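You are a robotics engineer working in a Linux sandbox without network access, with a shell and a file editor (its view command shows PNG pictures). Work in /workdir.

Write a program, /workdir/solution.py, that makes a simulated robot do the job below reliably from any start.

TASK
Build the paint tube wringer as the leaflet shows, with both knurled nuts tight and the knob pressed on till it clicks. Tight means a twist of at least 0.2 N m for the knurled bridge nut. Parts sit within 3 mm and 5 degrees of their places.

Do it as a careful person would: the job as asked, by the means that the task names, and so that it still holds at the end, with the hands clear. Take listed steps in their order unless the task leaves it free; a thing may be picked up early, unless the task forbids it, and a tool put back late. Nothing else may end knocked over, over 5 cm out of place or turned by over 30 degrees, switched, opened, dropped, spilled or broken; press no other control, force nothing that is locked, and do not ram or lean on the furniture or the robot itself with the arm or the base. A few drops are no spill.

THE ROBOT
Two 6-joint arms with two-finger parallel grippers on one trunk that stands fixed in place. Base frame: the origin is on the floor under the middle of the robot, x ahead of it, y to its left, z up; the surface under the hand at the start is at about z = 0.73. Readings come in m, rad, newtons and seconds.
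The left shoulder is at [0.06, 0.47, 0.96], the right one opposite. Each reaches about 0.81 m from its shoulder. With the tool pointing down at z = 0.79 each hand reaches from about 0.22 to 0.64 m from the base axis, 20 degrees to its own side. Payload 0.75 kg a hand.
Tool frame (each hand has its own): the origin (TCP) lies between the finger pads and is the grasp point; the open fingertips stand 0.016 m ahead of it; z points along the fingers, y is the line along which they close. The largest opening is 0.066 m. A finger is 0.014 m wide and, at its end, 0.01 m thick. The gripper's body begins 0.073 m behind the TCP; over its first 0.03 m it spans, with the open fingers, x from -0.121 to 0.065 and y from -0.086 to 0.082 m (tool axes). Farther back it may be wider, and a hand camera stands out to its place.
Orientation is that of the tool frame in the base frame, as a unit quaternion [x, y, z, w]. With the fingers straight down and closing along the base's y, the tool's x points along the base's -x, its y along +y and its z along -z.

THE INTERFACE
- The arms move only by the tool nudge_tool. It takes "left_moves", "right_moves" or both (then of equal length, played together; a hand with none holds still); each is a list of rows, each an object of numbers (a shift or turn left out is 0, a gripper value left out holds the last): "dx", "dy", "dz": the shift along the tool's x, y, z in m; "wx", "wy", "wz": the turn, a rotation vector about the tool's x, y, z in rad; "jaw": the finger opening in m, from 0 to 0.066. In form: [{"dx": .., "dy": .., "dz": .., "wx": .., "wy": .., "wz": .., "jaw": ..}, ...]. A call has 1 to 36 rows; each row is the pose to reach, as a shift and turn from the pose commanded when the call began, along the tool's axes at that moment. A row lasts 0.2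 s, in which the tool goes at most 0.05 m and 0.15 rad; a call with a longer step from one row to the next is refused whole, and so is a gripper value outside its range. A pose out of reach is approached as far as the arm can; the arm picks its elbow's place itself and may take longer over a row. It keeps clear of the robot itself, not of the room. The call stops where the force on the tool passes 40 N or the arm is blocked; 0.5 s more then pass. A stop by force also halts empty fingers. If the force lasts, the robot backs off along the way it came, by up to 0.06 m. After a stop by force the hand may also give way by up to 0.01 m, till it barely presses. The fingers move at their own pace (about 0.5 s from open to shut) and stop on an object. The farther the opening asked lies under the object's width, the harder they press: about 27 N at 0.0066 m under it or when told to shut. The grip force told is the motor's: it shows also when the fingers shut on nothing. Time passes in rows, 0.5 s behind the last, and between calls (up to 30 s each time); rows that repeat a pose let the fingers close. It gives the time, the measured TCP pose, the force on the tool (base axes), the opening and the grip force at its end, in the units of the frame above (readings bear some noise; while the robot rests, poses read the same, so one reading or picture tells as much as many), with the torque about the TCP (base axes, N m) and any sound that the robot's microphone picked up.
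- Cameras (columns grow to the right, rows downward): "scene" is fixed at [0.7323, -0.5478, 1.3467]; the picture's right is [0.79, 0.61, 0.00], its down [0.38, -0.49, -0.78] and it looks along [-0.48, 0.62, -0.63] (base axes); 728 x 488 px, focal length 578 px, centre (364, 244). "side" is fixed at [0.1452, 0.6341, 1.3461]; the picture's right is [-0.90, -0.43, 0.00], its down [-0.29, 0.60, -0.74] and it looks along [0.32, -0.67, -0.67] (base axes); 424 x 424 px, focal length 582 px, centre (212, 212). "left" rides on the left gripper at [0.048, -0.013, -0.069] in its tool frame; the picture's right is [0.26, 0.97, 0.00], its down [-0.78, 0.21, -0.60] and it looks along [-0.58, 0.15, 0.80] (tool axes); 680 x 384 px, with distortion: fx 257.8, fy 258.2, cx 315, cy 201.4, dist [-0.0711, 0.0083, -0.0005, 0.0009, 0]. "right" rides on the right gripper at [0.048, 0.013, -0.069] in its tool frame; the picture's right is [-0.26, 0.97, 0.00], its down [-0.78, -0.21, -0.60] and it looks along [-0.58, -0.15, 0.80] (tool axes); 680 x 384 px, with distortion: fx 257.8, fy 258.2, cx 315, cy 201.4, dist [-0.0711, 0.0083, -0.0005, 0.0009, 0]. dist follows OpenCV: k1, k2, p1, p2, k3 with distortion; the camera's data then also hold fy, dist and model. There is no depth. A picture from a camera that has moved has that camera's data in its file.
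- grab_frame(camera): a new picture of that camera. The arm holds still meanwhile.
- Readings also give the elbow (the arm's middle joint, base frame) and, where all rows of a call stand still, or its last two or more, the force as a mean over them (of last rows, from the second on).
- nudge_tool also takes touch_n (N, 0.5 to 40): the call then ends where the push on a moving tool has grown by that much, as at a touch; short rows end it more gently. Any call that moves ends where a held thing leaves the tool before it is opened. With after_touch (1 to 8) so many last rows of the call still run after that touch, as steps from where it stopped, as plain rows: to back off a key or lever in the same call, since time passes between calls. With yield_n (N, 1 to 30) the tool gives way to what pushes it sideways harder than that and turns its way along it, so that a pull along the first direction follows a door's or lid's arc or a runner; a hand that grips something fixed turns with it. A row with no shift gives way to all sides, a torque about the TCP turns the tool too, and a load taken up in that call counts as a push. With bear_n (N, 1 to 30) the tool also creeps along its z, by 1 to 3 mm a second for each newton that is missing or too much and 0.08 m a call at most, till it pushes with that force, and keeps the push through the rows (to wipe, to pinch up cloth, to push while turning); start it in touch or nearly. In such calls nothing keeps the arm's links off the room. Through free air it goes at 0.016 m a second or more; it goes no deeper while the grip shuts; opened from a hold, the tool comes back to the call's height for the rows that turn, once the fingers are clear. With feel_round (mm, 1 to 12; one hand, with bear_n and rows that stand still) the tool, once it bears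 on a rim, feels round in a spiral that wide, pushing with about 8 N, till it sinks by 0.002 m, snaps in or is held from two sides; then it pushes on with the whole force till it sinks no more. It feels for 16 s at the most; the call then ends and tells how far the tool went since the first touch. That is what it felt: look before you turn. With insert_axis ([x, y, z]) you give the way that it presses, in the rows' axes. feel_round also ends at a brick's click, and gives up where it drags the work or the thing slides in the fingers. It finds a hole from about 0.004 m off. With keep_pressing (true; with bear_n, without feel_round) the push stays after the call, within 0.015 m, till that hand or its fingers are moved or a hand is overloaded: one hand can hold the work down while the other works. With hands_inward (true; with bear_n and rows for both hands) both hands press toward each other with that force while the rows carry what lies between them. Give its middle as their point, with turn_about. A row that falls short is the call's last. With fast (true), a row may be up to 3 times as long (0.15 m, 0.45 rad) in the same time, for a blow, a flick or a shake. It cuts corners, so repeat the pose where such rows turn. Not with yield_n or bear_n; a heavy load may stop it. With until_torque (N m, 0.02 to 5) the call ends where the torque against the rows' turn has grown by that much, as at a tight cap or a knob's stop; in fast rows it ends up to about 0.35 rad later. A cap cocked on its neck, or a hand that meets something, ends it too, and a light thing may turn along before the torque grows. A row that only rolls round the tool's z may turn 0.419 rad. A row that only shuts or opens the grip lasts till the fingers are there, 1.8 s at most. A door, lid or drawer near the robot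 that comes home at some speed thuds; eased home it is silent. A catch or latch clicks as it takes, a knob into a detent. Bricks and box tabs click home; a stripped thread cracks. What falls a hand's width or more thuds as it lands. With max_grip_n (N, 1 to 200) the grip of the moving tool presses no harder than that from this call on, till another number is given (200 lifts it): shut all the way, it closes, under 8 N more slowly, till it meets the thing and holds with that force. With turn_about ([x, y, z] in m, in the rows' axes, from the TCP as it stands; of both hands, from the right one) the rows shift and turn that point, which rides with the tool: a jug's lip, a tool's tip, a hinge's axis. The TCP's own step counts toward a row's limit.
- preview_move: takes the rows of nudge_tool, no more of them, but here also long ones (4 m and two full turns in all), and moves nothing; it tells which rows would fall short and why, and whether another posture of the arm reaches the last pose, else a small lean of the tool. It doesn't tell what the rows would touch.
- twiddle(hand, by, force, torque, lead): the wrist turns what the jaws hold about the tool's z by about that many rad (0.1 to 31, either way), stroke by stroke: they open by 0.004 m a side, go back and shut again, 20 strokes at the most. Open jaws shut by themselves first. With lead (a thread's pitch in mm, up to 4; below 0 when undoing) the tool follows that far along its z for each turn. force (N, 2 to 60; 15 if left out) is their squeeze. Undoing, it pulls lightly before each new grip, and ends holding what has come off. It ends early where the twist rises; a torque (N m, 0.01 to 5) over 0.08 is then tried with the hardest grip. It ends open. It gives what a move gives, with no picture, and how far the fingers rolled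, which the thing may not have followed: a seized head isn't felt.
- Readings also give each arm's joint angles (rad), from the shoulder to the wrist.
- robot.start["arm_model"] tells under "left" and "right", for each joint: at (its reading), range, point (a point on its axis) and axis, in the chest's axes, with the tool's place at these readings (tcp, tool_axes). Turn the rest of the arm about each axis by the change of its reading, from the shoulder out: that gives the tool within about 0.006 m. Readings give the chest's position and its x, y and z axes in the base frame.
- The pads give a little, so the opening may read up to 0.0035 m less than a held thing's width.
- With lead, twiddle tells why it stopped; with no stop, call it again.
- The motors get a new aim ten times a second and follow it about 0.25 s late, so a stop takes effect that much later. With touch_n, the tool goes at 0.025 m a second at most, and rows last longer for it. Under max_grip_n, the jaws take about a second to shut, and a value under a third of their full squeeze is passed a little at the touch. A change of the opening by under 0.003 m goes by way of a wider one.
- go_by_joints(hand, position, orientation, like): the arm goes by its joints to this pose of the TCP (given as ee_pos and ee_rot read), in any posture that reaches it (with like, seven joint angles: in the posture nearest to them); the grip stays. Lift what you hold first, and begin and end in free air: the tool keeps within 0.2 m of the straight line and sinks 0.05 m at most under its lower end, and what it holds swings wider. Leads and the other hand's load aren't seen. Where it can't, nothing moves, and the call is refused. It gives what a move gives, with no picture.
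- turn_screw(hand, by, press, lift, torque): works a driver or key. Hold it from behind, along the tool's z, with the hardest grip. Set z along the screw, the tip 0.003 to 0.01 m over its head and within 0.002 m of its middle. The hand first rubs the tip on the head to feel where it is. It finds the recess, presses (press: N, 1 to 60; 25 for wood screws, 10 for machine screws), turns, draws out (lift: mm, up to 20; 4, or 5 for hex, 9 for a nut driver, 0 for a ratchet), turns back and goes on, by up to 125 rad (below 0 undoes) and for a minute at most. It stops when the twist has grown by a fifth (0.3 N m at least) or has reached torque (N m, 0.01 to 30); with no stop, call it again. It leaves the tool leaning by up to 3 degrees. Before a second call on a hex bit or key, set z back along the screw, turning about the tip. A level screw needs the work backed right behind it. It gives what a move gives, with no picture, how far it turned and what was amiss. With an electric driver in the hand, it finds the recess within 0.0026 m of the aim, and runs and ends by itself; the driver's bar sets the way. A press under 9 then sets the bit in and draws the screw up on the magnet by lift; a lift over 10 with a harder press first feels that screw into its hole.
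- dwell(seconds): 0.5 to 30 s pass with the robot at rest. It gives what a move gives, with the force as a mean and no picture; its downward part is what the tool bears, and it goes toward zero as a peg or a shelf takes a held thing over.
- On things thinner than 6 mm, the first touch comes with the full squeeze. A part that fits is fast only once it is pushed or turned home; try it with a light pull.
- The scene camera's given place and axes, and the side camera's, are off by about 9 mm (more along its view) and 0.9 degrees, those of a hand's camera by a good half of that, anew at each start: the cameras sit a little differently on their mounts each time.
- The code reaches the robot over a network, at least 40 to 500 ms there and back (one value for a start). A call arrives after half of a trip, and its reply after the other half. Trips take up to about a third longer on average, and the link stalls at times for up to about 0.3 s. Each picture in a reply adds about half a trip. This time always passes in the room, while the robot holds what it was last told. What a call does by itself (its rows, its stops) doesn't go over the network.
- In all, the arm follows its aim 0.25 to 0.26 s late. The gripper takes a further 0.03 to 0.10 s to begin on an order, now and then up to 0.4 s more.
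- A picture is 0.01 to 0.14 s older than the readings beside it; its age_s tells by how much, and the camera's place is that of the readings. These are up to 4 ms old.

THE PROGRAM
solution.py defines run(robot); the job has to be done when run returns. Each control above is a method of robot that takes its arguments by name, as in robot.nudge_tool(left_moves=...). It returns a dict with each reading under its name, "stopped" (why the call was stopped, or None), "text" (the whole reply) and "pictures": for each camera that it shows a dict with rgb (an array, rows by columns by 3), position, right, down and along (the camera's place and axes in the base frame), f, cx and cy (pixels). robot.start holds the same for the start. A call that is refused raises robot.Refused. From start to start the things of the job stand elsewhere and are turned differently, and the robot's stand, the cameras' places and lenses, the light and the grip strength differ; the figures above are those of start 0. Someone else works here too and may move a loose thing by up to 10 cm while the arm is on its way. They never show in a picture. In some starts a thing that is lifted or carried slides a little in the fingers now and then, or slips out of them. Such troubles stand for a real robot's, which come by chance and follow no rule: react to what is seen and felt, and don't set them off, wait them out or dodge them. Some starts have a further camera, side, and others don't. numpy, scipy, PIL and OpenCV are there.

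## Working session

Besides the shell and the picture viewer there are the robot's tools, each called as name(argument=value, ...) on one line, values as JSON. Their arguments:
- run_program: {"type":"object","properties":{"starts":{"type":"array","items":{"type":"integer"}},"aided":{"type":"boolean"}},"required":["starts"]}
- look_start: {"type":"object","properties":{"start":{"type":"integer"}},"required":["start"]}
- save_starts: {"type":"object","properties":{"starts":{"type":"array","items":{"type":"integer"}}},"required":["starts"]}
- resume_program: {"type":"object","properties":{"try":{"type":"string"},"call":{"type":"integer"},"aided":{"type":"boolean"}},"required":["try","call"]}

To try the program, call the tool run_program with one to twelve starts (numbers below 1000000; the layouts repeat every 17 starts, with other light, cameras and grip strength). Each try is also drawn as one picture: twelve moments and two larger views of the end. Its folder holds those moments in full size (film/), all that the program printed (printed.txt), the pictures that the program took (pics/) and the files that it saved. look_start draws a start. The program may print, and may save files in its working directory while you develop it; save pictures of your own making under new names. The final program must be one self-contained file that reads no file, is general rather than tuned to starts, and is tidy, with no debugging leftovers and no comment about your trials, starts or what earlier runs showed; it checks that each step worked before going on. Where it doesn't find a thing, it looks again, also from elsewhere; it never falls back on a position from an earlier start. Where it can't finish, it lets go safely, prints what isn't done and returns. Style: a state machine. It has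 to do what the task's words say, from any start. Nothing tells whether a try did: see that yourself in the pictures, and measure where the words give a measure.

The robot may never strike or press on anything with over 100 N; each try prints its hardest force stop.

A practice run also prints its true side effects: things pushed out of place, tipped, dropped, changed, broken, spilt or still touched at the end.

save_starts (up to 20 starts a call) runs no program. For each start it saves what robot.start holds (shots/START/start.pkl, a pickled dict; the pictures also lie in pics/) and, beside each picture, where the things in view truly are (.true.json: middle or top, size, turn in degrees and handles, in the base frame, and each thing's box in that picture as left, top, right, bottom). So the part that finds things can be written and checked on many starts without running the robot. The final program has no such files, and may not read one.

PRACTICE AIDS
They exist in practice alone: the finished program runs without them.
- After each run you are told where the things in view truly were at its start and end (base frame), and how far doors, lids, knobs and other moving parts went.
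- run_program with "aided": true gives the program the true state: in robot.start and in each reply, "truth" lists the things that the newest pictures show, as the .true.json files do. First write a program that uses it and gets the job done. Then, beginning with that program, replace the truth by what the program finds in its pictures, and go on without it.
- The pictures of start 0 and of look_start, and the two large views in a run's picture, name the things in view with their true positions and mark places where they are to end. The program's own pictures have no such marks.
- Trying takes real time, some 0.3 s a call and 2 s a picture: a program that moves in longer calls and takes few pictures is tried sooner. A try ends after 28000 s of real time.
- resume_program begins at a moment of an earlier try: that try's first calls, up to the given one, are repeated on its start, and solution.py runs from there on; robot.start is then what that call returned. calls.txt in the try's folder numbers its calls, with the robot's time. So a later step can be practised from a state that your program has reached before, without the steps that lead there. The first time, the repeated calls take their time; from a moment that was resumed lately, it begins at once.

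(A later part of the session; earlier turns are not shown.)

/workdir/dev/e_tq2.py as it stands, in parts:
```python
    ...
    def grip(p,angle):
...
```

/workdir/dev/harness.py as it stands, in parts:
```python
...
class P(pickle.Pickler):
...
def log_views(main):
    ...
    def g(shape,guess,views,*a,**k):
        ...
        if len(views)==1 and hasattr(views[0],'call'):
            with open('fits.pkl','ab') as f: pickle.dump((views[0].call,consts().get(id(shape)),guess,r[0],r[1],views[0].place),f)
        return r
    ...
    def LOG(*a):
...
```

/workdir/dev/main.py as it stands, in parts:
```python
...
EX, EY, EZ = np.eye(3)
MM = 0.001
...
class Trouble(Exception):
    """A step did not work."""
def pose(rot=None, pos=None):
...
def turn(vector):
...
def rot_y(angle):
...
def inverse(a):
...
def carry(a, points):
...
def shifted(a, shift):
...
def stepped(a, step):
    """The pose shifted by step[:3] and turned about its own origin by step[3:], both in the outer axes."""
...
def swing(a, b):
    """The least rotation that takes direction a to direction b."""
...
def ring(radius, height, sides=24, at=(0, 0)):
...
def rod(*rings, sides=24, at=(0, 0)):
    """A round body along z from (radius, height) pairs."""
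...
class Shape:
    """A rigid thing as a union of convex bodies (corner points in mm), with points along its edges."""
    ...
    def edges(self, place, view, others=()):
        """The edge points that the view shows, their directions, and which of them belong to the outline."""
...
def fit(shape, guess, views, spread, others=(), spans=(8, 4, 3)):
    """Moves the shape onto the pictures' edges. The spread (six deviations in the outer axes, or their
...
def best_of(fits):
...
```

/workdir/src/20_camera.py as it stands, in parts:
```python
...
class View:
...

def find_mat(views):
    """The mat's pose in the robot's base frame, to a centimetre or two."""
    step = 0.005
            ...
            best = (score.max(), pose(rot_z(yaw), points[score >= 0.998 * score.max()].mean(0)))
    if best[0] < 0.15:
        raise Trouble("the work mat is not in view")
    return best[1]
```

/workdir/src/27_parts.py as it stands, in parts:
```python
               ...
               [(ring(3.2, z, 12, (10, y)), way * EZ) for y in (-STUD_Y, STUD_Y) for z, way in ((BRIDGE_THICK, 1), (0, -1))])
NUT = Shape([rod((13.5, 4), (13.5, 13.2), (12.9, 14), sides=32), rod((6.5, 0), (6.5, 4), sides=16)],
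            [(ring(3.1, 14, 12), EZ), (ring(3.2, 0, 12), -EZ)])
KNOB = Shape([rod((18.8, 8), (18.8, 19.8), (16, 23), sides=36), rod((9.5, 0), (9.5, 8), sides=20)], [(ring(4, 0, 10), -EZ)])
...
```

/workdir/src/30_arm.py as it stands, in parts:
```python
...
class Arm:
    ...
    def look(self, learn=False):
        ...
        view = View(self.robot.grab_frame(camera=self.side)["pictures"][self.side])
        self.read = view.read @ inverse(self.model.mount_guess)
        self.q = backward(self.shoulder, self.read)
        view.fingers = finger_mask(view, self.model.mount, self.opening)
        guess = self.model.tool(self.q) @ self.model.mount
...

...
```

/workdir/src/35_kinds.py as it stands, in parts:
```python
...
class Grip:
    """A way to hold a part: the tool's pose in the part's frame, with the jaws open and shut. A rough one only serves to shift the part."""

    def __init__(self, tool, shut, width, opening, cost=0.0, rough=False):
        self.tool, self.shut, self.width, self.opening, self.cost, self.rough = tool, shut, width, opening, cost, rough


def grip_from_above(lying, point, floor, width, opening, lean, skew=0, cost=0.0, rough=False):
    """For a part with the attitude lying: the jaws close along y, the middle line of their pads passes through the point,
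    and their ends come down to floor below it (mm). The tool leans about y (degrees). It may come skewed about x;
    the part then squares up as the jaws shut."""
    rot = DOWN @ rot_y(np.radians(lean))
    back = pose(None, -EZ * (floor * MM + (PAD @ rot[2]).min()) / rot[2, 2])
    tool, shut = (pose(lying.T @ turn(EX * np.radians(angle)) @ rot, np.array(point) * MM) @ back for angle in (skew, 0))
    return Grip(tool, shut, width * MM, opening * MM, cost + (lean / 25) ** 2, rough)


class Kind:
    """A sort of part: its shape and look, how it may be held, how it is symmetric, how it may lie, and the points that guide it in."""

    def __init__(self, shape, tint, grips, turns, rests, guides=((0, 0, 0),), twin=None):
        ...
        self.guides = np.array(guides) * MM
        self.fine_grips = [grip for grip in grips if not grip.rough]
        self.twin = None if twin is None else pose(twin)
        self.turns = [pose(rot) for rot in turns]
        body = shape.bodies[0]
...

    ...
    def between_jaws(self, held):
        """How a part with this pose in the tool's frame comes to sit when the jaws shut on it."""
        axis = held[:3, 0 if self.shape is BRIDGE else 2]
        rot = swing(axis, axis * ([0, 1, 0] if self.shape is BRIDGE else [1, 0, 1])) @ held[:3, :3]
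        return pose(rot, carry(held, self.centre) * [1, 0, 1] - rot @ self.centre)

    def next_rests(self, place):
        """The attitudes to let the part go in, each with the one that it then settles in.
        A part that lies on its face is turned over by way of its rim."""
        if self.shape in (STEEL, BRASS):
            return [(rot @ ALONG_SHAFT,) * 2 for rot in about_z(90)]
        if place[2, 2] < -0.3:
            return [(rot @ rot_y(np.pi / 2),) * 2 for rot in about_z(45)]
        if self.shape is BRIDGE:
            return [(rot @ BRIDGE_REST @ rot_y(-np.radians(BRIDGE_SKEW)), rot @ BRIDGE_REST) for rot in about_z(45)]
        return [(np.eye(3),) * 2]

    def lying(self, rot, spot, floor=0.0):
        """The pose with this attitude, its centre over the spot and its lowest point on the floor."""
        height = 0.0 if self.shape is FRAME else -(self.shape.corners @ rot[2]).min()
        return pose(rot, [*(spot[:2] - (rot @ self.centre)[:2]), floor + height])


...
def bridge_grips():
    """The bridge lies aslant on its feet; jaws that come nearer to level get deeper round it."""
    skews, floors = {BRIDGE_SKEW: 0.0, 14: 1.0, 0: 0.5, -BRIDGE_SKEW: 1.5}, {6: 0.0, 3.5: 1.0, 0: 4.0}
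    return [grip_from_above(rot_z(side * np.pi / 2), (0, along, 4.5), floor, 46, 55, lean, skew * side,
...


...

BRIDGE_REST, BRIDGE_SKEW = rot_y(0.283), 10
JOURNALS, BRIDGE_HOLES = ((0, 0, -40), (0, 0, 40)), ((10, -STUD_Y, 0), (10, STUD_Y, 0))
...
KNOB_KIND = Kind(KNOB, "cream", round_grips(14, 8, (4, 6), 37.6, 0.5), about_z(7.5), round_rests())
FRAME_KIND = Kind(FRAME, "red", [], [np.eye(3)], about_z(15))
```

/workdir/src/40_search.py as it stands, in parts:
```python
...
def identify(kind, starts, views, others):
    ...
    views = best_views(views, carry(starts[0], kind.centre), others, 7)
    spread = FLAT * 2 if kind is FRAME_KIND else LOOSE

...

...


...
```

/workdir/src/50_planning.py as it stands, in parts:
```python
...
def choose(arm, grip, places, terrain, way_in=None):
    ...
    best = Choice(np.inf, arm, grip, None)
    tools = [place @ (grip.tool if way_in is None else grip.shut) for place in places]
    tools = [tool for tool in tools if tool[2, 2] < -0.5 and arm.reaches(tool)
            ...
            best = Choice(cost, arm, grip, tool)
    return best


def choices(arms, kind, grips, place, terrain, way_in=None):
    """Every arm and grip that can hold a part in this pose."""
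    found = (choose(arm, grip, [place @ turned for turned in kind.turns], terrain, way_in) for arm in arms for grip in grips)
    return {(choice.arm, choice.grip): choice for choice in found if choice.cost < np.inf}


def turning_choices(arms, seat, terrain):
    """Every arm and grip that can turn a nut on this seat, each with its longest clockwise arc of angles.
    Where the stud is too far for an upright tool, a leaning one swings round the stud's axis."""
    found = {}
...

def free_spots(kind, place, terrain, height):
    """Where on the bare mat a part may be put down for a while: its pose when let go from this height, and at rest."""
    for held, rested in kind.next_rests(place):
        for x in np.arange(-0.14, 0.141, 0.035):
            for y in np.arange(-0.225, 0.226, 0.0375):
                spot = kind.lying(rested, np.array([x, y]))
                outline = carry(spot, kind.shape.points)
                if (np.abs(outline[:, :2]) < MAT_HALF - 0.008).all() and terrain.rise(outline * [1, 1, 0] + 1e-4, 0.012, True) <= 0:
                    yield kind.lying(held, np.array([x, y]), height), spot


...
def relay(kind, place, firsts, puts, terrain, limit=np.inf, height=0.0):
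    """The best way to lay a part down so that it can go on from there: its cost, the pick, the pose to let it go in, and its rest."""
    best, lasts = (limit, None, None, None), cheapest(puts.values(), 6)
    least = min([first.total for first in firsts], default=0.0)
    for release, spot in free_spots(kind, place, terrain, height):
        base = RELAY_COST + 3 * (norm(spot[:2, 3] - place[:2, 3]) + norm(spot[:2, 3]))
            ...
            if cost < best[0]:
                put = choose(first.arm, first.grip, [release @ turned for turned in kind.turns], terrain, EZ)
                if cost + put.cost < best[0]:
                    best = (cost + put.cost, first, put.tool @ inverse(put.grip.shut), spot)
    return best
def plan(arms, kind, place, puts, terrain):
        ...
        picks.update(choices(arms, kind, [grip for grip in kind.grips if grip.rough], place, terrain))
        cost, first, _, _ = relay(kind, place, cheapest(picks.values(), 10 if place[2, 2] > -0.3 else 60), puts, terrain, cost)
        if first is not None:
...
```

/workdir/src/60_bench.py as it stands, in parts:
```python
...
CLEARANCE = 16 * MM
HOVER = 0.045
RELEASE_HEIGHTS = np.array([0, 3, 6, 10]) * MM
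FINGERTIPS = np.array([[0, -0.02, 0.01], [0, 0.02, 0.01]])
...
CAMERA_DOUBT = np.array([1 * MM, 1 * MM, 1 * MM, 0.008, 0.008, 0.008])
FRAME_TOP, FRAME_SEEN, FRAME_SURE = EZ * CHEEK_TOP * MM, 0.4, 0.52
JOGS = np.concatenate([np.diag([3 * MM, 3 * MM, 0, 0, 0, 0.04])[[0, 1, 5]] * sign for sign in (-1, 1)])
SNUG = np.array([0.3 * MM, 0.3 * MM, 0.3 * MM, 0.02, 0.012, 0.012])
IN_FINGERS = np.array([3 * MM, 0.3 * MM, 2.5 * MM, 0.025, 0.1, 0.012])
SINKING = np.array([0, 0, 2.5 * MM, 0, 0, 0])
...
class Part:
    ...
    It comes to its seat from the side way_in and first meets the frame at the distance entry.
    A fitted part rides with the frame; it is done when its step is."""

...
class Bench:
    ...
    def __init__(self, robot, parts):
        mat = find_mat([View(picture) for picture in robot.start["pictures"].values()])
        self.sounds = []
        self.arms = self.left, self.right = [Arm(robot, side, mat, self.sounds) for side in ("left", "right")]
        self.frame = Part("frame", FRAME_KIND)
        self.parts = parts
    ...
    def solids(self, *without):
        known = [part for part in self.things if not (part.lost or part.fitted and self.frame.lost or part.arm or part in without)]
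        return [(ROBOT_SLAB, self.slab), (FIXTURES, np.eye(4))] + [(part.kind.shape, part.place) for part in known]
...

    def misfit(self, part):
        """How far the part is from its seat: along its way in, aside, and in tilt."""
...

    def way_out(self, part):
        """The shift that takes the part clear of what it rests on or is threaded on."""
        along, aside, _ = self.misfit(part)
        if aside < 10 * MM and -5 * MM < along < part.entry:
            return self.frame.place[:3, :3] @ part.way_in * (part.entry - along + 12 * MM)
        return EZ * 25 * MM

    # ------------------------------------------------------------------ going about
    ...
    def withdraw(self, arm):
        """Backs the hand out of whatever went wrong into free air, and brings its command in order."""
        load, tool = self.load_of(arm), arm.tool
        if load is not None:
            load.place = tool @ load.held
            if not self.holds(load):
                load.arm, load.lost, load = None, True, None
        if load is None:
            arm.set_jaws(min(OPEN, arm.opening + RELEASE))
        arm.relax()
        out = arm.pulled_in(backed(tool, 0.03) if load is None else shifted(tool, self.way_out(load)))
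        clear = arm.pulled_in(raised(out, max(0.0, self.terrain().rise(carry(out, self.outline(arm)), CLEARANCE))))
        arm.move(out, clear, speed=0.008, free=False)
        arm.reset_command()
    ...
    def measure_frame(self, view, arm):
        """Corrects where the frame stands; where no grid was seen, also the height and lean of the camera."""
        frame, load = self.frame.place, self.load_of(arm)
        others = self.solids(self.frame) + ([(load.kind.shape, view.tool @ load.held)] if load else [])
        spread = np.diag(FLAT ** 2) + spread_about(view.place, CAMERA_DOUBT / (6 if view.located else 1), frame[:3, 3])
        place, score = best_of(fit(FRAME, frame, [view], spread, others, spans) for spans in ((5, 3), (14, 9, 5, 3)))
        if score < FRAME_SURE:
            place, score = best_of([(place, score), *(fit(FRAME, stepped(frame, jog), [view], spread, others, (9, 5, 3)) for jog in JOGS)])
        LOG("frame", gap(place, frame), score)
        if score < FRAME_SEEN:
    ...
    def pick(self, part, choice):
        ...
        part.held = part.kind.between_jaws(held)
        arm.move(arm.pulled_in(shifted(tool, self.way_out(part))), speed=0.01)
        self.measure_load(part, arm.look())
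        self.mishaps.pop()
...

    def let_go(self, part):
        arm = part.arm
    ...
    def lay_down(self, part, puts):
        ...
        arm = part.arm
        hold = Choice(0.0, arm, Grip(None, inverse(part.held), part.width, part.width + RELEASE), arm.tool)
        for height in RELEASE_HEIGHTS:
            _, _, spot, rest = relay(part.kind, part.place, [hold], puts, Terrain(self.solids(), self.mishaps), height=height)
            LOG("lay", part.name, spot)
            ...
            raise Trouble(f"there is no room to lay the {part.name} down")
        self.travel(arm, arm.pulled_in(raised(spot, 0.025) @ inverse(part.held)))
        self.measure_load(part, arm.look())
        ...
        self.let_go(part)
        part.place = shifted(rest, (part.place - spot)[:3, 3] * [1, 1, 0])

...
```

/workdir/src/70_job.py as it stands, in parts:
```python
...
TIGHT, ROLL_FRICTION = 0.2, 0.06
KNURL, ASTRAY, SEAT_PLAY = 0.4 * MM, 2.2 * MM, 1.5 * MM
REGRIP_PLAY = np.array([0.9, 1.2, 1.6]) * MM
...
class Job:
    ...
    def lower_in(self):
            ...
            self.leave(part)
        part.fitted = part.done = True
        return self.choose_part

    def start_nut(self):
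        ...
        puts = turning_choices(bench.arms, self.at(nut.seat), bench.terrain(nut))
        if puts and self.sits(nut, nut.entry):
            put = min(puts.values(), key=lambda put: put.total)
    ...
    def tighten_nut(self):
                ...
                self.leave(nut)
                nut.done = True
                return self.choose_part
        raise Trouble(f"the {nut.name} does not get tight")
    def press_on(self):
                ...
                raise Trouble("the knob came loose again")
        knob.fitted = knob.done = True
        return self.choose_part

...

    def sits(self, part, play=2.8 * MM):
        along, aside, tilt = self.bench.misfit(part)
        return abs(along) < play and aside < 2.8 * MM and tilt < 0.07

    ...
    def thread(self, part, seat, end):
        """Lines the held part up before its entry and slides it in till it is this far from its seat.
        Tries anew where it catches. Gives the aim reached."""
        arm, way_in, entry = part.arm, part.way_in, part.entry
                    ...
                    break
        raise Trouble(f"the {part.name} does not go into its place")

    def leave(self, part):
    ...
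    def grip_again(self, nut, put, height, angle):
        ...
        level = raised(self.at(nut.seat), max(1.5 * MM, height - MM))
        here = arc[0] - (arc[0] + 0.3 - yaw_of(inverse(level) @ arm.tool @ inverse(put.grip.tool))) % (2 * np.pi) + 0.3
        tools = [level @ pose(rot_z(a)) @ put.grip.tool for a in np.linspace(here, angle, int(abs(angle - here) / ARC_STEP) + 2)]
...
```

```bash
cd /workdir && cp -r src src_ctx8 && python3 - <<'E'
import re
def sub(f,a,b,n=1):
    p='/workdir/src/'+f; s=open(p).read(); assert s.count(a)>=1,(f,a); assert n==0 or s.count(a)==n,(f,a,s.count(a)); open(p,'w').write(s.replace(a,b))
# 1
sub('30_arm.py','''        self.read = view.read @ inverse(self.model.mount_guess)
        self.q = backward(self.shoulder, self.read)
''','')
# 2
sub('27_parts.py','''NUT = Shape([rod((13.5, 4), (13.5, 13.2), (12.9, 14), sides=32), rod((6.5, 0), (6.5, 4), sides=16)],
            [(ring(3.1, 14, 12), EZ), (ring(3.2, 0, 12), -EZ)])''','''NUT = Shape([rod((13.2, 4), (13.85, 4.8), (13.85, 13.2), (13.2, 14), sides=32), rod((6.5, 0), (6.5, 4), sides=16)],
            [(ring(3.2, 14, 12), EZ), (ring(3.2, 0, 12), -EZ)])''')
# mat
sub('20_camera.py','''def find_mat(views):
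    """The mat's pose in the robot's base frame, to a centimetre or two."""''','''def mat_in(views):
    """How well the mat shows in these views, and its pose in the robot's base frame, to a centimetre or two."""''')
sub('20_camera.py','''    if best[0] < 0.15:
        raise Trouble("the work mat is not in view")
    return best[1]
''','''    return best


def find_mat(robot):
    pictures = robot.start["pictures"]
    for _ in range(3):
        score, mat = mat_in([View(picture) for picture in pictures.values()])
        if score > 0.15:
            return mat
        pictures = {camera: robot.grab_frame(camera=camera)["pictures"][camera] for camera in pictures}
    raise Trouble("the work mat is not in view")
''')
sub('60_bench.py','''find_mat([View(picture) for picture in robot.start["pictures"].values()])''','find_mat(robot)')
# grips
sub('35_kinds.py','''    """A way to hold a part: the tool's pose in the part's frame, with the jaws open and shut. A rough one only serves to shift the part."""

    def __init__(self, tool, shut, width, opening, cost=0.0, rough=False):
        self.tool, self.shut, self.width, self.opening, self.cost, self.rough = tool, shut, width, opening, cost, rough
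''','''    """A way to hold a part: the tool's pose in the part's frame. A rough one only serves to shift the part."""

    def __init__(self, tool, width, opening, cost=0.0, rough=False):
        self.tool, self.width, self.opening, self.cost, self.rough = tool, width, opening, cost, rough
''')
sub('35_kinds.py','''    and their ends come down to floor below it (mm). The tool leans about y (degrees). It may come skewed about x;
    the part then squares up as the jaws shut."""''','''    and their ends come down to floor below it (mm). The tool leans about y and is skewed about x (degrees)."""''')
sub('35_kinds.py','''    tool, shut = (pose(lying.T @ turn(EX * np.radians(angle)) @ rot, np.array(point) * MM) @ back for angle in (skew, 0))
    return Grip(tool, shut, width''','''    tool = pose(lying.T @ turn(EX * np.radians(skew)) @ rot, np.array(point) * MM) @ back
    return Grip(tool, width''')
sub('35_kinds.py','''        """How a part with this pose in the tool's frame comes to sit when the jaws shut on it."""
        axis = held[:3, 0 if self.shape is BRIDGE else 2]
        rot = swing(axis, axis * ([0, 1, 0] if self.shape is BRIDGE else [1, 0, 1])) @ held[:3, :3]
''','''        """How a part with this pose in the tool's frame comes to sit when the jaws shut: in their middle, its axis along the pads."""
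        axis = held[:3, 1 if self.shape is BRIDGE else 2]
        rot = swing(axis, axis * [1, 0, 1]) @ held[:3, :3]
''')
sub('35_kinds.py','''        """The attitudes to let the part go in, each with the one that it then settles in.
        A part that lies on its face is turned over by way of its rim."""
        if self.shape in (STEEL, BRASS):
            return [(rot @ ALONG_SHAFT,) * 2 for rot in about_z(90)]
        if place[2, 2] < -0.3:
            return [(rot @ rot_y(np.pi / 2),) * 2 for rot in about_z(45)]
        if self.shape is BRIDGE:
            return [(rot @ BRIDGE_REST @ rot_y(-np.radians(BRIDGE_SKEW)), rot @ BRIDGE_REST) for rot in about_z(45)]
        return [(np.eye(3),) * 2]
''','''        """The attitudes to lay the part down in. One that lies on its face is turned over by way of its rim."""
        if self.shape in (STEEL, BRASS):
            return [rot @ ALONG_SHAFT for rot in about_z(90)]
        if place[2, 2] < -0.3:
            return [rot @ rot_y(np.pi / 2) for rot in about_z(45)]
        if self.shape is BRIDGE:
            return [rot @ BRIDGE_REST for rot in about_z(45)]
        return [np.eye(3)]
''')
sub('35_kinds.py','''        self.fine_grips = [grip for grip in grips if not grip.rough]
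''','''        self.fine_grips = [grip for grip in grips if not grip.rough]
        self.stands = not grips
''')
sub('35_kinds.py','''    """A sort of part: its shape and look, how it may be held, how it is symmetric, how it may lie, and the points that guide it in."""''',
'''    """A sort of part: its shape and look, how it may be held, how it is symmetric, how it may lie, and the points that guide it in.
    One without grips stands on the mat throughout."""''')
sub('35_kinds.py','0.0 if self.shape is FRAME else','0.0 if self.stands else')
sub('35_kinds.py','''{BRIDGE_SKEW: 0.0, 14: 1.0, 0: 0.5, -BRIDGE_SKEW: 1.5}''','''{10: 0.0, 14: 1.0, 0: 0.5, -10: 1.5}''')
sub('35_kinds.py','''BRIDGE_REST, BRIDGE_SKEW = rot_y(0.283), 10''','''def frame_kind(parts):
    """The frame with these parts on their seats."""
    bodies = FRAME.bodies + [carry(part.seat, body) for part in parts for body in part.kind.shape.bodies]
    return Kind(Shape([body / MM for body in bodies], step=3), "red", [], [np.eye(3)], about_z(15))


BRIDGE_REST = rot_y(0.283)''')
sub('35_kinds.py','''FRAME_KIND = Kind(FRAME, "red", [], [np.eye(3)], about_z(15))
''','')
sub('40_search.py','if kind is FRAME_KIND else','if kind.stands else',2)
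sub('50_planning.py','[place @ (grip.tool if way_in is None else grip.shut) for place in places]','[place @ grip.tool for place in places]')
sub('50_planning.py','''def free_spots(kind, place, terrain, height):
    """Where on the bare mat a part may be put down for a while: its pose when let go from this height, and at rest."""
    for held, rested in kind.next_rests(place):''','''def free_spots(kind, place, terrain):
    """The poses on the bare mat in which a part may be put down for a while."""
    for rest in kind.next_rests(place):''')
sub('50_planning.py','kind.lying(rested, np.array([x, y]))','kind.lying(rest, np.array([x, y]))')
sub('50_planning.py','yield kind.lying(held, np.array([x, y]), height), spot','yield spot')
sub('50_planning.py','''    """The best way to lay a part down so that it can go on from there: its cost, the pick, the pose to let it go in, and its rest."""
    best, lasts = (limit, None, None, None), cheapest''','''    """The best way to lay a part down, from this height, so that it can go on from there: its cost, the pick, and the pose to let it go in."""
    best, lasts = (limit, None, None), cheapest''')
sub('50_planning.py','for release, spot in free_spots(kind, place, terrain, height):','for spot in free_spots(kind, place, terrain):')
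sub('50_planning.py','[release @ turned for turned in kind.turns], terrain, EZ)','[raised(end, height) for end in ends], terrain, EZ)')
sub('50_planning.py','put.tool @ inverse(put.grip.shut), spot)','put.tool @ inverse(put.grip.tool))')
sub('50_planning.py','cost, first, _, _ = relay','cost, first, _ = relay')
# bench
sub('60_bench.py','''FRAME_TOP, FRAME_SEEN, FRAME_SURE = EZ * CHEEK_TOP * MM, 0.4, 0.52''','''FRAME_TOP = EZ * CHEEK_TOP * MM
CHANCE_MATCH, FRAME_SEEN, FRAME_SURE = 0.25, 0.38, 0.52
DRAW_STEP, HELD_BACK = 3 * MM, 6.5 * MM''')
sub('60_bench.py','2.5 * MM, 0.025, 0.1, 0.012]','2.5 * MM, 0.05, 0.1, 0.012]')
sub('60_bench.py','''    A fitted part rides with the frame; it is done when its step is."""''','''    A fitted part rides with the frame; once its step is done, it counts as a piece of the frame."""''')
sub('60_bench.py','Part("frame", FRAME_KIND)','Part("frame", frame_kind([]))')
sub('60_bench.py','''if not (part.lost or part.fitted and self.frame.lost or part.arm or part in without)]''','''if not (part.lost or part.done or part.arm or part in without)]''')
sub('60_bench.py','''    def misfit(self, part):''','''    def build_in(self, part):
        part.fitted = part.done = True
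        self.frame.kind = frame_kind([part for part in self.parts if part.done])

    def misfit(self, part):''')
sub('60_bench.py','''    def way_out(self, part):
        """The shift that takes the part clear of what it rests on or is threaded on."""
        along, aside, _ = self.misfit(part)
        if aside < 10 * MM and -5 * MM < along < part.entry:
            return self.frame.place[:3, :3] @ part.way_in * (part.entry - along + 12 * MM)
        return EZ * 25 * MM
''','''    def is_in(self, part):
        """Whether the part is in its place or part of the way in."""
        along, aside, _ = self.misfit(part)
        return aside < 7 * MM and -5 * MM < along < part.entry + 2 * MM
''')
sub('60_bench.py','''        """Backs the hand out of whatever went wrong into free air, and brings its command in order."""
        load, tool = self.load_of(arm), arm.tool
        if load is not None:
            load.place = tool @ load.held
            if not self.holds(load):
                load.arm, load.lost, load = None, True, None
        if load is None:
            arm.set_jaws(min(OPEN, arm.opening + RELEASE))
        arm.relax()
        out = arm.pulled_in(backed(tool, 0.03) if load is None else shifted(tool, self.way_out(load)))
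''','''        """Backs the hand out of whatever went wrong into free air, and brings its command in order.
        A part that has slipped or holds on to the frame is let go."""
        load = self.load_of(arm)
        if load is not None:
            load.place = arm.tool @ load.held
            if not (self.holds(load) and self.draw_out(load)):
                load.arm, load.lost, load = None, True, None
        if load is None:
            arm.set_jaws(min(OPEN, arm.opening + RELEASE))
        arm.relax()
        out = arm.pulled_in(backed(arm.tool, 0.03) if load is None else raised(arm.tool, LIFT))
''')
sub('60_bench.py','''HOVER = 0.045
''','''HOVER, LIFT = 0.045, 0.025
''')
sub('60_bench.py','''        frame, load = self.frame.place, self.load_of(arm)
''','''        frame, shape, load = self.frame.place, self.frame.kind.shape, self.load_of(arm)
''')
sub('60_bench.py','''        place, score = best_of(fit(FRAME, frame, [view], spread, others, spans) for spans in ((5, 3), (14, 9, 5, 3)))
        if score < FRAME_SURE:
            place, score = best_of([(place, score), *(fit(FRAME, stepped(frame, jog), [view], spread, others, (9, 5, 3)) for jog in JOGS)])
''','''        fits = [fit(shape, frame, [view], spread, others, spans) for spans in ((5, 3), (14, 9, 5, 3))]
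        if best_of(fits)[1] < FRAME_SURE:
            fits += [fit(shape, stepped(frame, jog), [view], spread, others, (9, 5, 3)) for jog in JOGS]
        place, score = max(fits, key=lambda found: (found[1] - CHANCE_MATCH) * len(shape.edges(found[0], view, others)[0]))
''')
sub('60_bench.py','''        arm.move(arm.pulled_in(shifted(tool, self.way_out(part))), speed=0.01)
''','''        if not self.draw_out(part):
            raise Trouble(f"the {part.name} has jammed")
        arm.move(arm.pulled_in(raised(arm.tool, LIFT)), speed=0.01)
''')
sub('60_bench.py','''    def let_go(self, part):''','''    def draw_out(self, part):
        """Draws a held part out of its place, if it is in it, in short steps.
        False if it holds on, as a nut in its thread does: a harder pull would drag the frame."""
        if self.is_in(part):
            arm, start, way = part.arm, part.arm.tool, self.frame.place[:3, :3] @ part.way_in
            arm.relax()
            for distance in np.arange(DRAW_STEP, part.entry - self.misfit(part)[0] + 12 * MM, DRAW_STEP):
                goal = arm.pulled_in(shifted(start, distance * way))
                arm.move(goal, speed=0.004, free=False)
                LOG("draw", distance * 1e3, (goal - arm.tool)[:3, 3] @ way * 1e3, arm.force)
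                if (goal - arm.tool)[:3, 3] @ way > HELD_BACK:
                    arm.relax()
                    return False
        return True

    def let_go(self, part):''')
sub('60_bench.py','Grip(None, inverse(part.held), part.width','Grip(inverse(part.held), part.width')
sub('60_bench.py','_, _, spot, rest = relay','_, _, spot = relay')
sub('60_bench.py','raised(spot, 0.025) @','raised(spot, LIFT) @')
sub('60_bench.py','part.place = shifted(rest, (part.place - spot)[:3, 3] * [1, 1, 0])','part.place = shifted(spot, (part.place - spot)[:3, 3] * [1, 1, 0] - height * EZ)')
# job
sub('70_job.py','0.4 * MM, 2.2 * MM, 1.5 * MM','0.4 * MM, 2.2 * MM, 2.5 * MM')
sub('70_job.py','''        part.fitted = part.done = True
''','''        bench.build_in(part)
''')
sub('70_job.py','''        knob.fitted = knob.done = True
''','''        bench.build_in(knob)
''')
sub('70_job.py','''                nut.done = True
''','''                self.bench.build_in(nut)
''')
sub('70_job.py','if puts and self.sits(nut, nut.entry):','if puts and bench.is_in(nut):')
sub('70_job.py','''    def sits(self, part, play=2.8 * MM):
        along, aside, tilt = self.bench.misfit(part)
        return abs(along) < play and''','''    def sits(self, part):
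        along, aside, tilt = self.bench.misfit(part)
        return abs(along) < 2.8 * MM and''')
sub('70_job.py','inverse(put.grip.shut)','inverse(put.grip.tool)')
sub('70_job.py','''                    break
        raise Trouble(f"the {part.name} does not go into its place")''','''                    break
            if not self.bench.draw_out(part):
                if part.kind is NUT_KIND:
                    return aim
                break
        raise Trouble(f"the {part.name} does not go into its place")''')
sub('70_job.py','''        Tries anew where it catches. Gives the aim reached."""''','''        Tries anew where it catches; a nut that holds on when drawn back has taken its thread. Gives the aim reached."""''')
E
./build.sh && grep -n "shut\b\|FRAME_KIND\|way_out\|BRIDGE_SKEW\|is FRAME" src/*.py dev/pl.py dev/harness.py | cut -c1-160; cat dev/pl.py
```

```text
src/35_kinds.py:49:        """How a part with this pose in the tool's frame comes to sit when the jaws shut: in their middle, its axis along the pads."""
from data import *
import time
SEATS={'steel':pose(ALONG_SHAFT,[.02,0,.038]),'brass':pose(ALONG_SHAFT,[.02,0,.059]),'bridge':pose(None,[.027,0,.074]),'nutL':pose(None,[.037,.04,.0893]),'nutR':pose(None,[.037,-.04,.0893]),'knob':pose(ALONG_SHAFT,[.02,-.048,.038])}
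def world(s):
    T=true_things(s); m=np.array([t for t in layouts.things(s%17) if 'mat' in t['name']][0]['centre']); m[2]=.738
    L,R=H.load('/workdir/dev/arms.pkl')
    for a in (L,R): a.model.base_guess=pose(None,-m); a.model._set(np.zeros(18)); a.touch_up=np.eye(4)
    P={}
    for n,c,t in T:
        tilt=np.radians(t['tilt']); tr=turn([tilt,0,0])
        if n=='black bridge': r=rot_z(np.radians(t['yaw']+90))@rot_y(tilt); P['bridge']=(BRIDGE_KIND,pose(r,c-r@[0,0,.0005]))
        if n=='cream knob': P['knob']=(KNOB_KIND,KNOB_KIND.squared(pose(tr,c-tr@[0,0,.011]+[0,0,.001*(tilt>0)])))
        if 'nut' in n: P['nut1' if 'nut1' not in P else 'nut2']=(NUT_KIND,NUT_KIND.squared(pose(tr,c-tr@[0,0,.007])))
    P['steel']=(STEEL_KIND,pose(ALONG_SHAFT,[-.06,.175,.0145])); P['brass']=(BRASS_KIND,pose(ALONG_SHAFT,[.04,.175,.0145]))
    return L,R,P,[(ROBOT_SLAB,pose(None,-m)),(FIXTURES,np.eye(4))],m
def simulate(L,R,P,fixed,F=np.eye(4)):
    o=''; ks=sorted(['nut1','nut2'],key=lambda k:-P[k][1][1,3]); cost=[0]
    main.LOG=lambda *a: cost.__setitem__(0,a[1])
    lean=lambda t:np.degrees(angle_between(t[:3,2],-EZ))
    for name,seat in (('steel','steel'),('brass','brass'),('bridge','bridge'),(ks[0],'nutL'),(ks[1],'nutR'),('knob','knob')):
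        kind,place=P[name]; T=Terrain(fixed+[(FRAME,F)]+[(k.shape,p) for n,(k,p) in P.items() if n!=name])
        K=[p.seat for p in kit()]; S={'steel':K[0],'brass':K[1],'bridge':K[2],'nutL':K[3],'nutR':K[4],'knob':shifted(K[5],[0,-.003,0])}[seat]
        puts=turning_choices([L,R],S,T) if kind is NUT_KIND else choices([L,R],kind,kind.fine_grips,S,T,-EY if name=='knob' else EZ)
        o+=f' |{seat[:4]}'
        for k in range(4):
            pk,put=plan([L,R],kind,place,puts,T)
            if pk is None: o+=' NONE'; break
            o+=f' {cost[0]:.1f}'*(k==0)+f' {pk.arm.side[0]}{lean(pk.tool):.0f}'+'r'*pk.grip.rough
            if put is not None: o+=f'>{lean(put.tool):.0f}'+(f'a{len(put.arc)}' if kind is NUT_KIND else ''); break
            c,_,_,place=relay(kind,place,[Choice(0,pk.arm,pk.grip,pk.tool)],puts,T)
            o+=f'({place[0,3]*1e3:.0f},{place[1,3]*1e3:.0f})'
        P[name]=(kind,F@S)
    return o
if __name__=='__main__':
  import main
  for s in eval(sys.argv[1]) if len(sys.argv)>1 else range(17):
    L,R,P,fixed,m=world(s); t0=time.time()
    print(f'{s:2d}',simulate(L,R,P,fixed),f'{time.time()-t0:.0f}s',flush=True)
```

```bash
cd /workdir/dev && sed -i "s/consts().get(id(shape)),guess/consts().get(id(shape),'FRAME'),guess/" harness.py && sed -i 's/c,_,_,place=relay/c,_,place=relay/' pl.py && (timeout 570 python3 pl.py "[0,2,4,6,8,10,12,14,16]" > /tmp/pa.txt 2>&1 & timeout 570 python3 pl.py "[1,3,5,7,9,11,13,15]" > /tmp/pb.txt 2>&1; wait); sort -n /tmp/pa.txt /tmp/pb.txt
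```

```text
 0  |stee 0.2 l0>0 |bras 0.2 l0>0 |brid 0.7 r16>18 |nutL 0.0 l5>5a41 |nutR 2.7 r20>20a21 |knob 1.6 r35>55 30s
 1  |stee 0.7 l0>10 |bras 0.7 l10>10 |brid 1.3 r23>24 |nutL 1.5 l5>5a25 |nutR 4.5 r30>30a17 |knob 4.5 l15(-105,38) r35>55 55s
 2  |stee 0.6 l0>10 |bras 0.9 l10>10 |brid 5.0 r10(-105,-114) l10>13 |nutL 2.1 l10>10a22 |nutR 4.8 l35>35a16 |knob 6.1 r45>45 33s
 3  |stee 0.3 l10>0 |bras 0.1 l0>0 |brid 6.0 l15>20 |nutL 0.5 l20>20a40 |nutR 1.6 r20>20a27 |knob 1.2 r35>55 44s
 4  |stee 0.1 l0>0 |bras 0.1 l0>0 |brid 6.2 l16>18 |nutL 0.5 l20>20a43 |nutR 2.7 l30>30a24 |knob 1.2 r35>55 34s
 5  |stee 0.3 l10>0 |bras 0.1 l0>0 |brid 1.7 l5>10 |nutL -0.1 l5>5a42 |nutR 1.0 l20>20a41 |knob 1.2 r4>55 35s
 6  |stee 0.7 l0>10 |bras 0.7 l10>10 |brid 1.2 r22>24 |nutL 1.5 l5>5a25 |nutR 4.1 r30>30a17 |knob 1.2 r35>55 24s
 7  |stee 3.0 l0(-105,75) r0>10 |bras 3.3 l0(-105,75) r0>0 |brid 1.6 r6>10 |nutL 13.9 r20r(105,-75) r25>25a19 |nutR 0.0 r44>0a42 |knob 1.1 r35>55 49s
 8  |stee 0.3 l10>0 |bras 0.1 l0>0 |brid 3.2 l23>24 |nutL 0.1 l10>10a41 |nutR 0.7 l5>5a41 |knob 1.2 r35>55 38s
 9  |stee 0.1 l0>0 |bras 0.1 l0>0 |brid 9.3 r31r(-70,-111) l6>10 |nutL 1.1 l15>15a43 |nutR 2.5 l30>30a24 |knob 4.2 r40>56 28s
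10  |stee 0.1 l0>0 |bras 0.1 l0>0 |brid 1.4 l23>24 |nutL 11.3 l12r(-35,-112) l5>5a41 |nutR 3.3 r5(-140,-188) l0>0a41 |knob 4.2 r40>56 62s
11  |stee 4.0 l10>31 |bras 5.7 l20>28 |brid 2.4 r16>18 |nutL 5.7 l35>35a14 |nutR 5.3 r30>30a16 |knob 1.2 r35>55 19s
12  |stee 0.1 l0>0 |bras 0.1 l0>0 |brid 15.0 r34r(-104,-74) l6>10 |nutL -0.0 l0>0a42 |nutR 3.3 l30>30a20 |knob 1.1 r35>55 31s
13  |stee 0.1 l0>0 |bras 0.1 l0>0 |brid 5.2 r24>20 |nutL 5.4 r30(-105,0) l5>5a42 |nutR 2.9 r0(-105,-112) l0>0a41 |knob 1.1 r35>55 99s
14  |stee 0.7 l0>10 |bras 0.7 l10>10 |brid 1.9 r16>18 |nutL 2.1 l15>15a23 |nutR 13.5 l27r(-105,38) r30>30a17 |knob 1.1 r35>55 40s
15  |stee 3.1 l10>22 |bras 2.4 l10>14 |brid 2.7 r16>18 |nutL 5.4 r30>30a14 |nutR 2.2 r15>15a22 |knob 1.2 r4>55 22s
16  |stee 0.1 l0>0 |bras 0.1 l0>0 |brid 3.7 r3(-70,-111) l10>13 |nutL 0.8 l5>5a42 |nutR -0.1 l0>0a41 |knob 3.9 l0(-105,0) r35>55 71s
```

run_program(starts=[85,86,88,92,93,94,95,96,100])

```text
start 85: the program ran to its end; ended at 1539 s after 722 calls; force stops 0; side effects: none; picture: runs/043_start85/film.png
truly, at the start (base frame, m): steel drive roller middle [0.329, 0.193, 0.753], turned 0.0 degrees; brass roller middle [0.429, 0.205, 0.753], turned 0.0 degrees; black bridge middle [0.416, -0.229, 0.742], turned 139.0 degrees; knurled bridge nut middle [0.492, 0.107, 0.745], turned -39.0 degrees; knurled bridge nut middle [0.276, -0.217, 0.745], turned -24.0 degrees; cream knob middle [0.283, 0.055, 0.749], turned -48.0 degrees; wringer frame middle [0.392, 0.03, 0.784], turned -90.0 degrees; wringer work mat middle [0.39, 0.03, 0.743], turned -90.0 degrees; wringer leaflet middle [0.701, -0.055, 0.863], turned -95.0 degrees
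truly, at the end (base frame, m): steel drive roller middle [0.413, 0.019, 0.776], turned 1.0 degrees; brass roller middle [0.413, 0.031, 0.797], turned 1.0 degrees; black bridge middle [0.42, 0.031, 0.812], turned -89.0 degrees; knurled bridge nut middle [0.429, 0.07, 0.828], turned 152.0 degrees; knurled bridge nut middle [0.43, -0.01, 0.828], turned -42.0 degrees; cream knob middle [0.413, -0.035, 0.776], turned -179.0 degrees
Trouble: the left nut left the fingers
The wringer is built.
calls 722 t 1539.2 real 2527 cpu 200

start 86: the program ran to its end; ended at 1622 s after 879 calls; force stops 0; side effects: none; picture: runs/043_start86/film.png
truly, at the start (base frame, m): steel drive roller middle [0.38, 0.193, 0.753], turned 0.0 degrees; brass roller middle [0.48, 0.205, 0.753], turned 0.0 degrees; black bridge middle [0.439, -0.191, 0.745], turned 120.0 degrees; knurled bridge nut middle [0.325, -0.029, 0.745], turned 34.0 degrees; knurled bridge nut middle [0.561, -0.05, 0.745], turned -42.0 degrees; cream knob middle [0.543, 0.115, 0.749], turned 130.0 degrees; wringer frame middle [0.443, 0.03, 0.784], turned -90.0 degrees; wringer work mat middle [0.44, 0.03, 0.743], turned -90.0 degrees
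truly, at the end (base frame, m): steel drive roller middle [0.46, 0.014, 0.776], turned -2.0 degrees; brass roller middle [0.461, 0.026, 0.797], turned -2.0 degrees; black bridge middle [0.468, 0.024, 0.812], turned -93.0 degrees; knurled bridge nut middle [0.479, 0.064, 0.828], turned 94.0 degrees; knurled bridge nut middle [0.476, -0.016, 0.828], turned -41.0 degrees; cream knob middle [0.459, -0.04, 0.776], turned -2.0 degrees
Trouble: stopped in row 4 (right hand): the held thing left the tool; the commanded pose is now the measured one
The wringer is built.
calls 879 t 1621.8 real 2757 cpu 181

start 88: the program ran to its end; ended at 959 s after 320 calls; force stops 0; side effects: none; picture: runs/043_start88/film.png
truly, at the start (base frame, m): steel drive roller middle [0.28, 0.193, 0.753], turned 0.0 degrees; brass roller middle [0.38, 0.205, 0.753], turned 0.0 degrees; black bridge middle [0.46, 0.037, 0.745], turned 67.0 degrees; knurled bridge nut middle [0.214, -0.218, 0.745], turned -92.0 degrees; knurled bridge nut middle [0.303, -0.12, 0.745], turned 69.0 degrees; cream knob middle [0.397, -0.085, 0.749], turned -129.0 degrees; wringer frame middle [0.343, 0.03, 0.784], turned -90.0 degrees; wringer work mat middle [0.34, 0.03, 0.743], turned -90.0 degrees; wringer leaflet middle [0.637, 0.118, 0.863], turned -89.0 degrees
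truly, at the end (base frame, m): steel drive roller middle [0.36, 0.017, 0.776], turned 0.0 degrees; brass roller middle [0.36, 0.029, 0.798], turned 1.0 degrees; black bridge middle [0.367, 0.03, 0.812], turned -90.0 degrees; knurled bridge nut middle [0.214, -0.218, 0.745], turned -92.0 degrees; knurled bridge nut middle [0.303, -0.12, 0.745], turned 69.0 degrees; cream knob middle [0.397, -0.085, 0.749], turned -129.0 degrees
Trouble: no hand can take the left nut
Trouble: no hand can take the left nut
Trouble: no hand can take the left nut
Trouble: no hand can take the left nut
Trouble: no hand can take the left nut
Not done: left nut, right nut, knob
calls 320 t 959.0 real 1551 cpu 369

start 92: the program ran to its end; ended at 1364 s after 774 calls; force stops 0; side effects: none; picture: runs/043_start92/film.png
truly, at the start (base frame, m): steel drive roller middle [0.379, 0.093, 0.753], turned 0.0 degrees; brass roller middle [0.479, 0.105, 0.753], turned 0.0 degrees; black bridge middle [0.461, -0.232, 0.747], turned -80.0 degrees; knurled bridge nut middle [0.475, -0.336, 0.741], turned -36.0 degrees; knurled bridge nut middle [0.587, -0.089, 0.745], turned -122.0 degrees; cream knob middle [0.31, -0.27, 0.749], turned 89.0 degrees; wringer frame middle [0.443, -0.07, 0.784], turned -90.0 degrees; wringer work mat middle [0.44, -0.07, 0.743], turned -90.0 degrees
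truly, at the end (base frame, m): steel drive roller middle [0.46, -0.08, 0.776], turned 0.0 degrees; brass roller middle [0.46, -0.068, 0.797], turned 0.0 degrees; black bridge middle [0.468, -0.068, 0.812], turned -90.0 degrees; knurled bridge nut middle [0.477, -0.109, 0.828], turned -168.0 degrees; knurled bridge nut middle [0.478, -0.029, 0.828], turned -64.0 degrees; cream knob middle [0.46, -0.134, 0.776], turned -180.0 degrees
The wringer is built.
calls 774 t 1363.7 real 2402 cpu 165

start 93: the program ran to its end; ended at 1111 s after 597 calls; force stops 0; side effects: none; picture: runs/043_start93/film.png
truly, at the start (base frame, m): steel drive roller middle [0.279, 0.293, 0.753], turned 0.0 degrees; brass roller middle [0.379, 0.305, 0.753], turned 0.0 degrees; black bridge middle [0.434, -0.037, 0.748], turned -172.0 degrees; knurled bridge nut middle [0.447, 0.026, 0.745], turned -90.0 degrees; knurled bridge nut middle [0.339, 0.033, 0.745], turned -81.0 degrees; cream knob middle [0.412, -0.101, 0.749], turned -175.0 degrees; wringer frame middle [0.342, 0.13, 0.784], turned -90.0 degrees; wringer work mat middle [0.34, 0.13, 0.743], turned -90.0 degrees; wringer leaflet middle [0.658, 0.078, 0.863], turned -100.0 degrees
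truly, at the end (base frame, m): steel drive roller middle [0.36, 0.119, 0.776], turned -1.0 degrees; brass roller middle [0.361, 0.131, 0.797], turned 0.0 degrees; black bridge middle [0.368, 0.13, 0.812], turned -91.0 degrees; knurled bridge nut middle [0.377, 0.09, 0.828], turned 83.0 degrees; knurled bridge nut middle [0.378, 0.17, 0.828], turned 139.0 degrees; cream knob middle [0.36, 0.065, 0.776], turned -1.0 degrees; wringer frame middle [0.343, 0.13, 0.784], turned -90.0 degrees; wringer work mat middle [0.34, 0.13, 0.743], turned -90.0 degrees
The wringer is built.
calls 597 t 1111.4 real 2011 cpu 121

start 94: the program ran to its end; ended at 1192 s after 674 calls; force stops 0; side effects: none; picture: runs/043_start94/film.png
truly, at the start (base frame, m): steel drive roller middle [0.43, 0.343, 0.753], turned 0.0 degrees; brass roller middle [0.53, 0.355, 0.753], turned 0.0 degrees; black bridge middle [0.575, -0.037, 0.745], turned -164.0 degrees; knurled bridge nut middle [0.643, 0.254, 0.745], turned 104.0 degrees; knurled bridge nut middle [0.455, -0.068, 0.745], turned 31.0 degrees; cream knob middle [0.371, -0.073, 0.749], turned -129.0 degrees; wringer frame middle [0.493, 0.18, 0.784], turned -90.0 degrees; wringer work mat middle [0.49, 0.18, 0.743], turned -90.0 degrees
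truly, at the end (base frame, m): steel drive roller middle [0.51, 0.171, 0.776], turned 1.0 degrees; brass roller middle [0.509, 0.182, 0.797], turned 1.0 degrees; black bridge middle [0.517, 0.182, 0.812], turned -89.0 degrees; knurled bridge nut middle [0.525, 0.222, 0.828], turned -179.0 degrees; knurled bridge nut middle [0.527, 0.142, 0.828], turned 107.0 degrees; cream knob middle [0.511, 0.117, 0.776], turned 1.0 degrees; wringer frame middle [0.492, 0.181, 0.784], turned -89.0 degrees; wringer work mat middle [0.49, 0.18, 0.743], turned -90.0 degrees
The wringer is built.
calls 674 t 1191.7 real 2180 cpu 115

start 95: the program ran to its end; ended at 1168 s after 662 calls; force stops 0; side effects: none; picture: runs/043_start95/film.png
truly, at the start (base frame, m): steel drive roller middle [0.429, 0.343, 0.753], turned 0.0 degrees; brass roller middle [0.529, 0.355, 0.753], turned 0.0 degrees; black bridge middle [0.508, 0.064, 0.745], turned -180.0 degrees; knurled bridge nut middle [0.579, 0.142, 0.745], turned -96.0 degrees; knurled bridge nut middle [0.507, -0.114, 0.737], turned 44.0 degrees; cream knob middle [0.424, -0.121, 0.741], turned 114.0 degrees; wringer frame middle [0.492, 0.18, 0.784], turned -90.0 degrees; wringer work mat middle [0.49, 0.18, 0.743], turned -90.0 degrees
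truly, at the end (base frame, m): steel drive roller middle [0.509, 0.167, 0.776], turned -1.0 degrees; brass roller middle [0.509, 0.178, 0.797], turned -2.0 degrees; black bridge middle [0.515, 0.178, 0.812], turned -91.0 degrees; knurled bridge nut middle [0.527, 0.217, 0.828], turned -176.0 degrees; knurled bridge nut middle [0.525, 0.137, 0.828], turned -156.0 degrees; cream knob middle [0.508, 0.113, 0.776], turned -1.0 degrees; wringer frame middle [0.491, 0.178, 0.784], turned -92.0 degrees; wringer work mat middle [0.49, 0.18, 0.743], turned -90.0 degrees
The wringer is built.
calls 662 t 1168.3 real 2080 cpu 174

start 96: the program ran to its end; ended at 1622 s after 825 calls; force stops 0; side effects: none; picture: runs/043_start96/film.png
truly, at the start (base frame, m): steel drive roller middle [0.43, 0.143, 0.753], turned 0.0 degrees; brass roller middle [0.53, 0.155, 0.753], turned 0.0 degrees; black bridge middle [0.509, -0.171, 0.746], turned 122.0 degrees; knurled bridge nut middle [0.599, -0.097, 0.745], turned 52.0 degrees; knurled bridge nut middle [0.347, -0.053, 0.745], turned 133.0 degrees; cream knob middle [0.597, -0.182, 0.749], turned -157.0 degrees; wringer frame middle [0.493, -0.02, 0.784], turned -90.0 degrees; wringer work mat middle [0.49, -0.02, 0.743], turned -90.0 degrees
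truly, at the end (base frame, m): steel drive roller middle [0.512, -0.033, 0.776], turned -2.0 degrees; brass roller middle [0.512, -0.021, 0.797], turned -2.0 degrees; black bridge middle [0.519, -0.023, 0.812], turned -93.0 degrees; knurled bridge nut middle [0.528, -0.063, 0.828], turned 41.0 degrees; knurled bridge nut middle [0.531, 0.017, 0.828], turned 164.0 degrees; cream knob middle [0.511, -0.087, 0.776], turned 178.0 degrees
Trouble: the left nut left the fingers
The wringer is built.
calls 825 t 1622.2 real 2715 cpu 152

start 100: the program ran to its end; ended at 1272 s after 789 calls; force stops 0; side effects: none; picture: runs/043_start100/film.png
truly, at the start (base frame, m): steel drive roller middle [0.38, 0.143, 0.753], turned 0.0 degrees; brass roller middle [0.48, 0.155, 0.753], turned 0.0 degrees; black bridge middle [0.496, -0.248, 0.747], turned 14.0 degrees; knurled bridge nut middle [0.54, -0.098, 0.745], turned 62.0 degrees; knurled bridge nut middle [0.438, -0.129, 0.745], turned -52.0 degrees; cream knob middle [0.305, -0.291, 0.744], turned -115.0 degrees; wringer frame middle [0.443, -0.02, 0.784], turned -90.0 degrees; wringer work mat middle [0.44, -0.02, 0.743], turned -90.0 degrees; wringer leaflet middle [0.746, -0.029, 0.863], turned -86.0 degrees
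truly, at the end (base frame, m): steel drive roller middle [0.463, -0.032, 0.776], turned 4.0 degrees; brass roller middle [0.463, -0.021, 0.797], turned 3.0 degrees; black bridge middle [0.47, -0.021, 0.812], turned -87.0 degrees; knurled bridge nut middle [0.477, 0.02, 0.828], turned 45.0 degrees; knurled bridge nut middle [0.482, -0.06, 0.828], turned -12.0 degrees; cream knob middle [0.467, -0.086, 0.776], turned -176.0 degrees
The wringer is built.
calls 789 t 1271.8 real 2324 cpu 153
```

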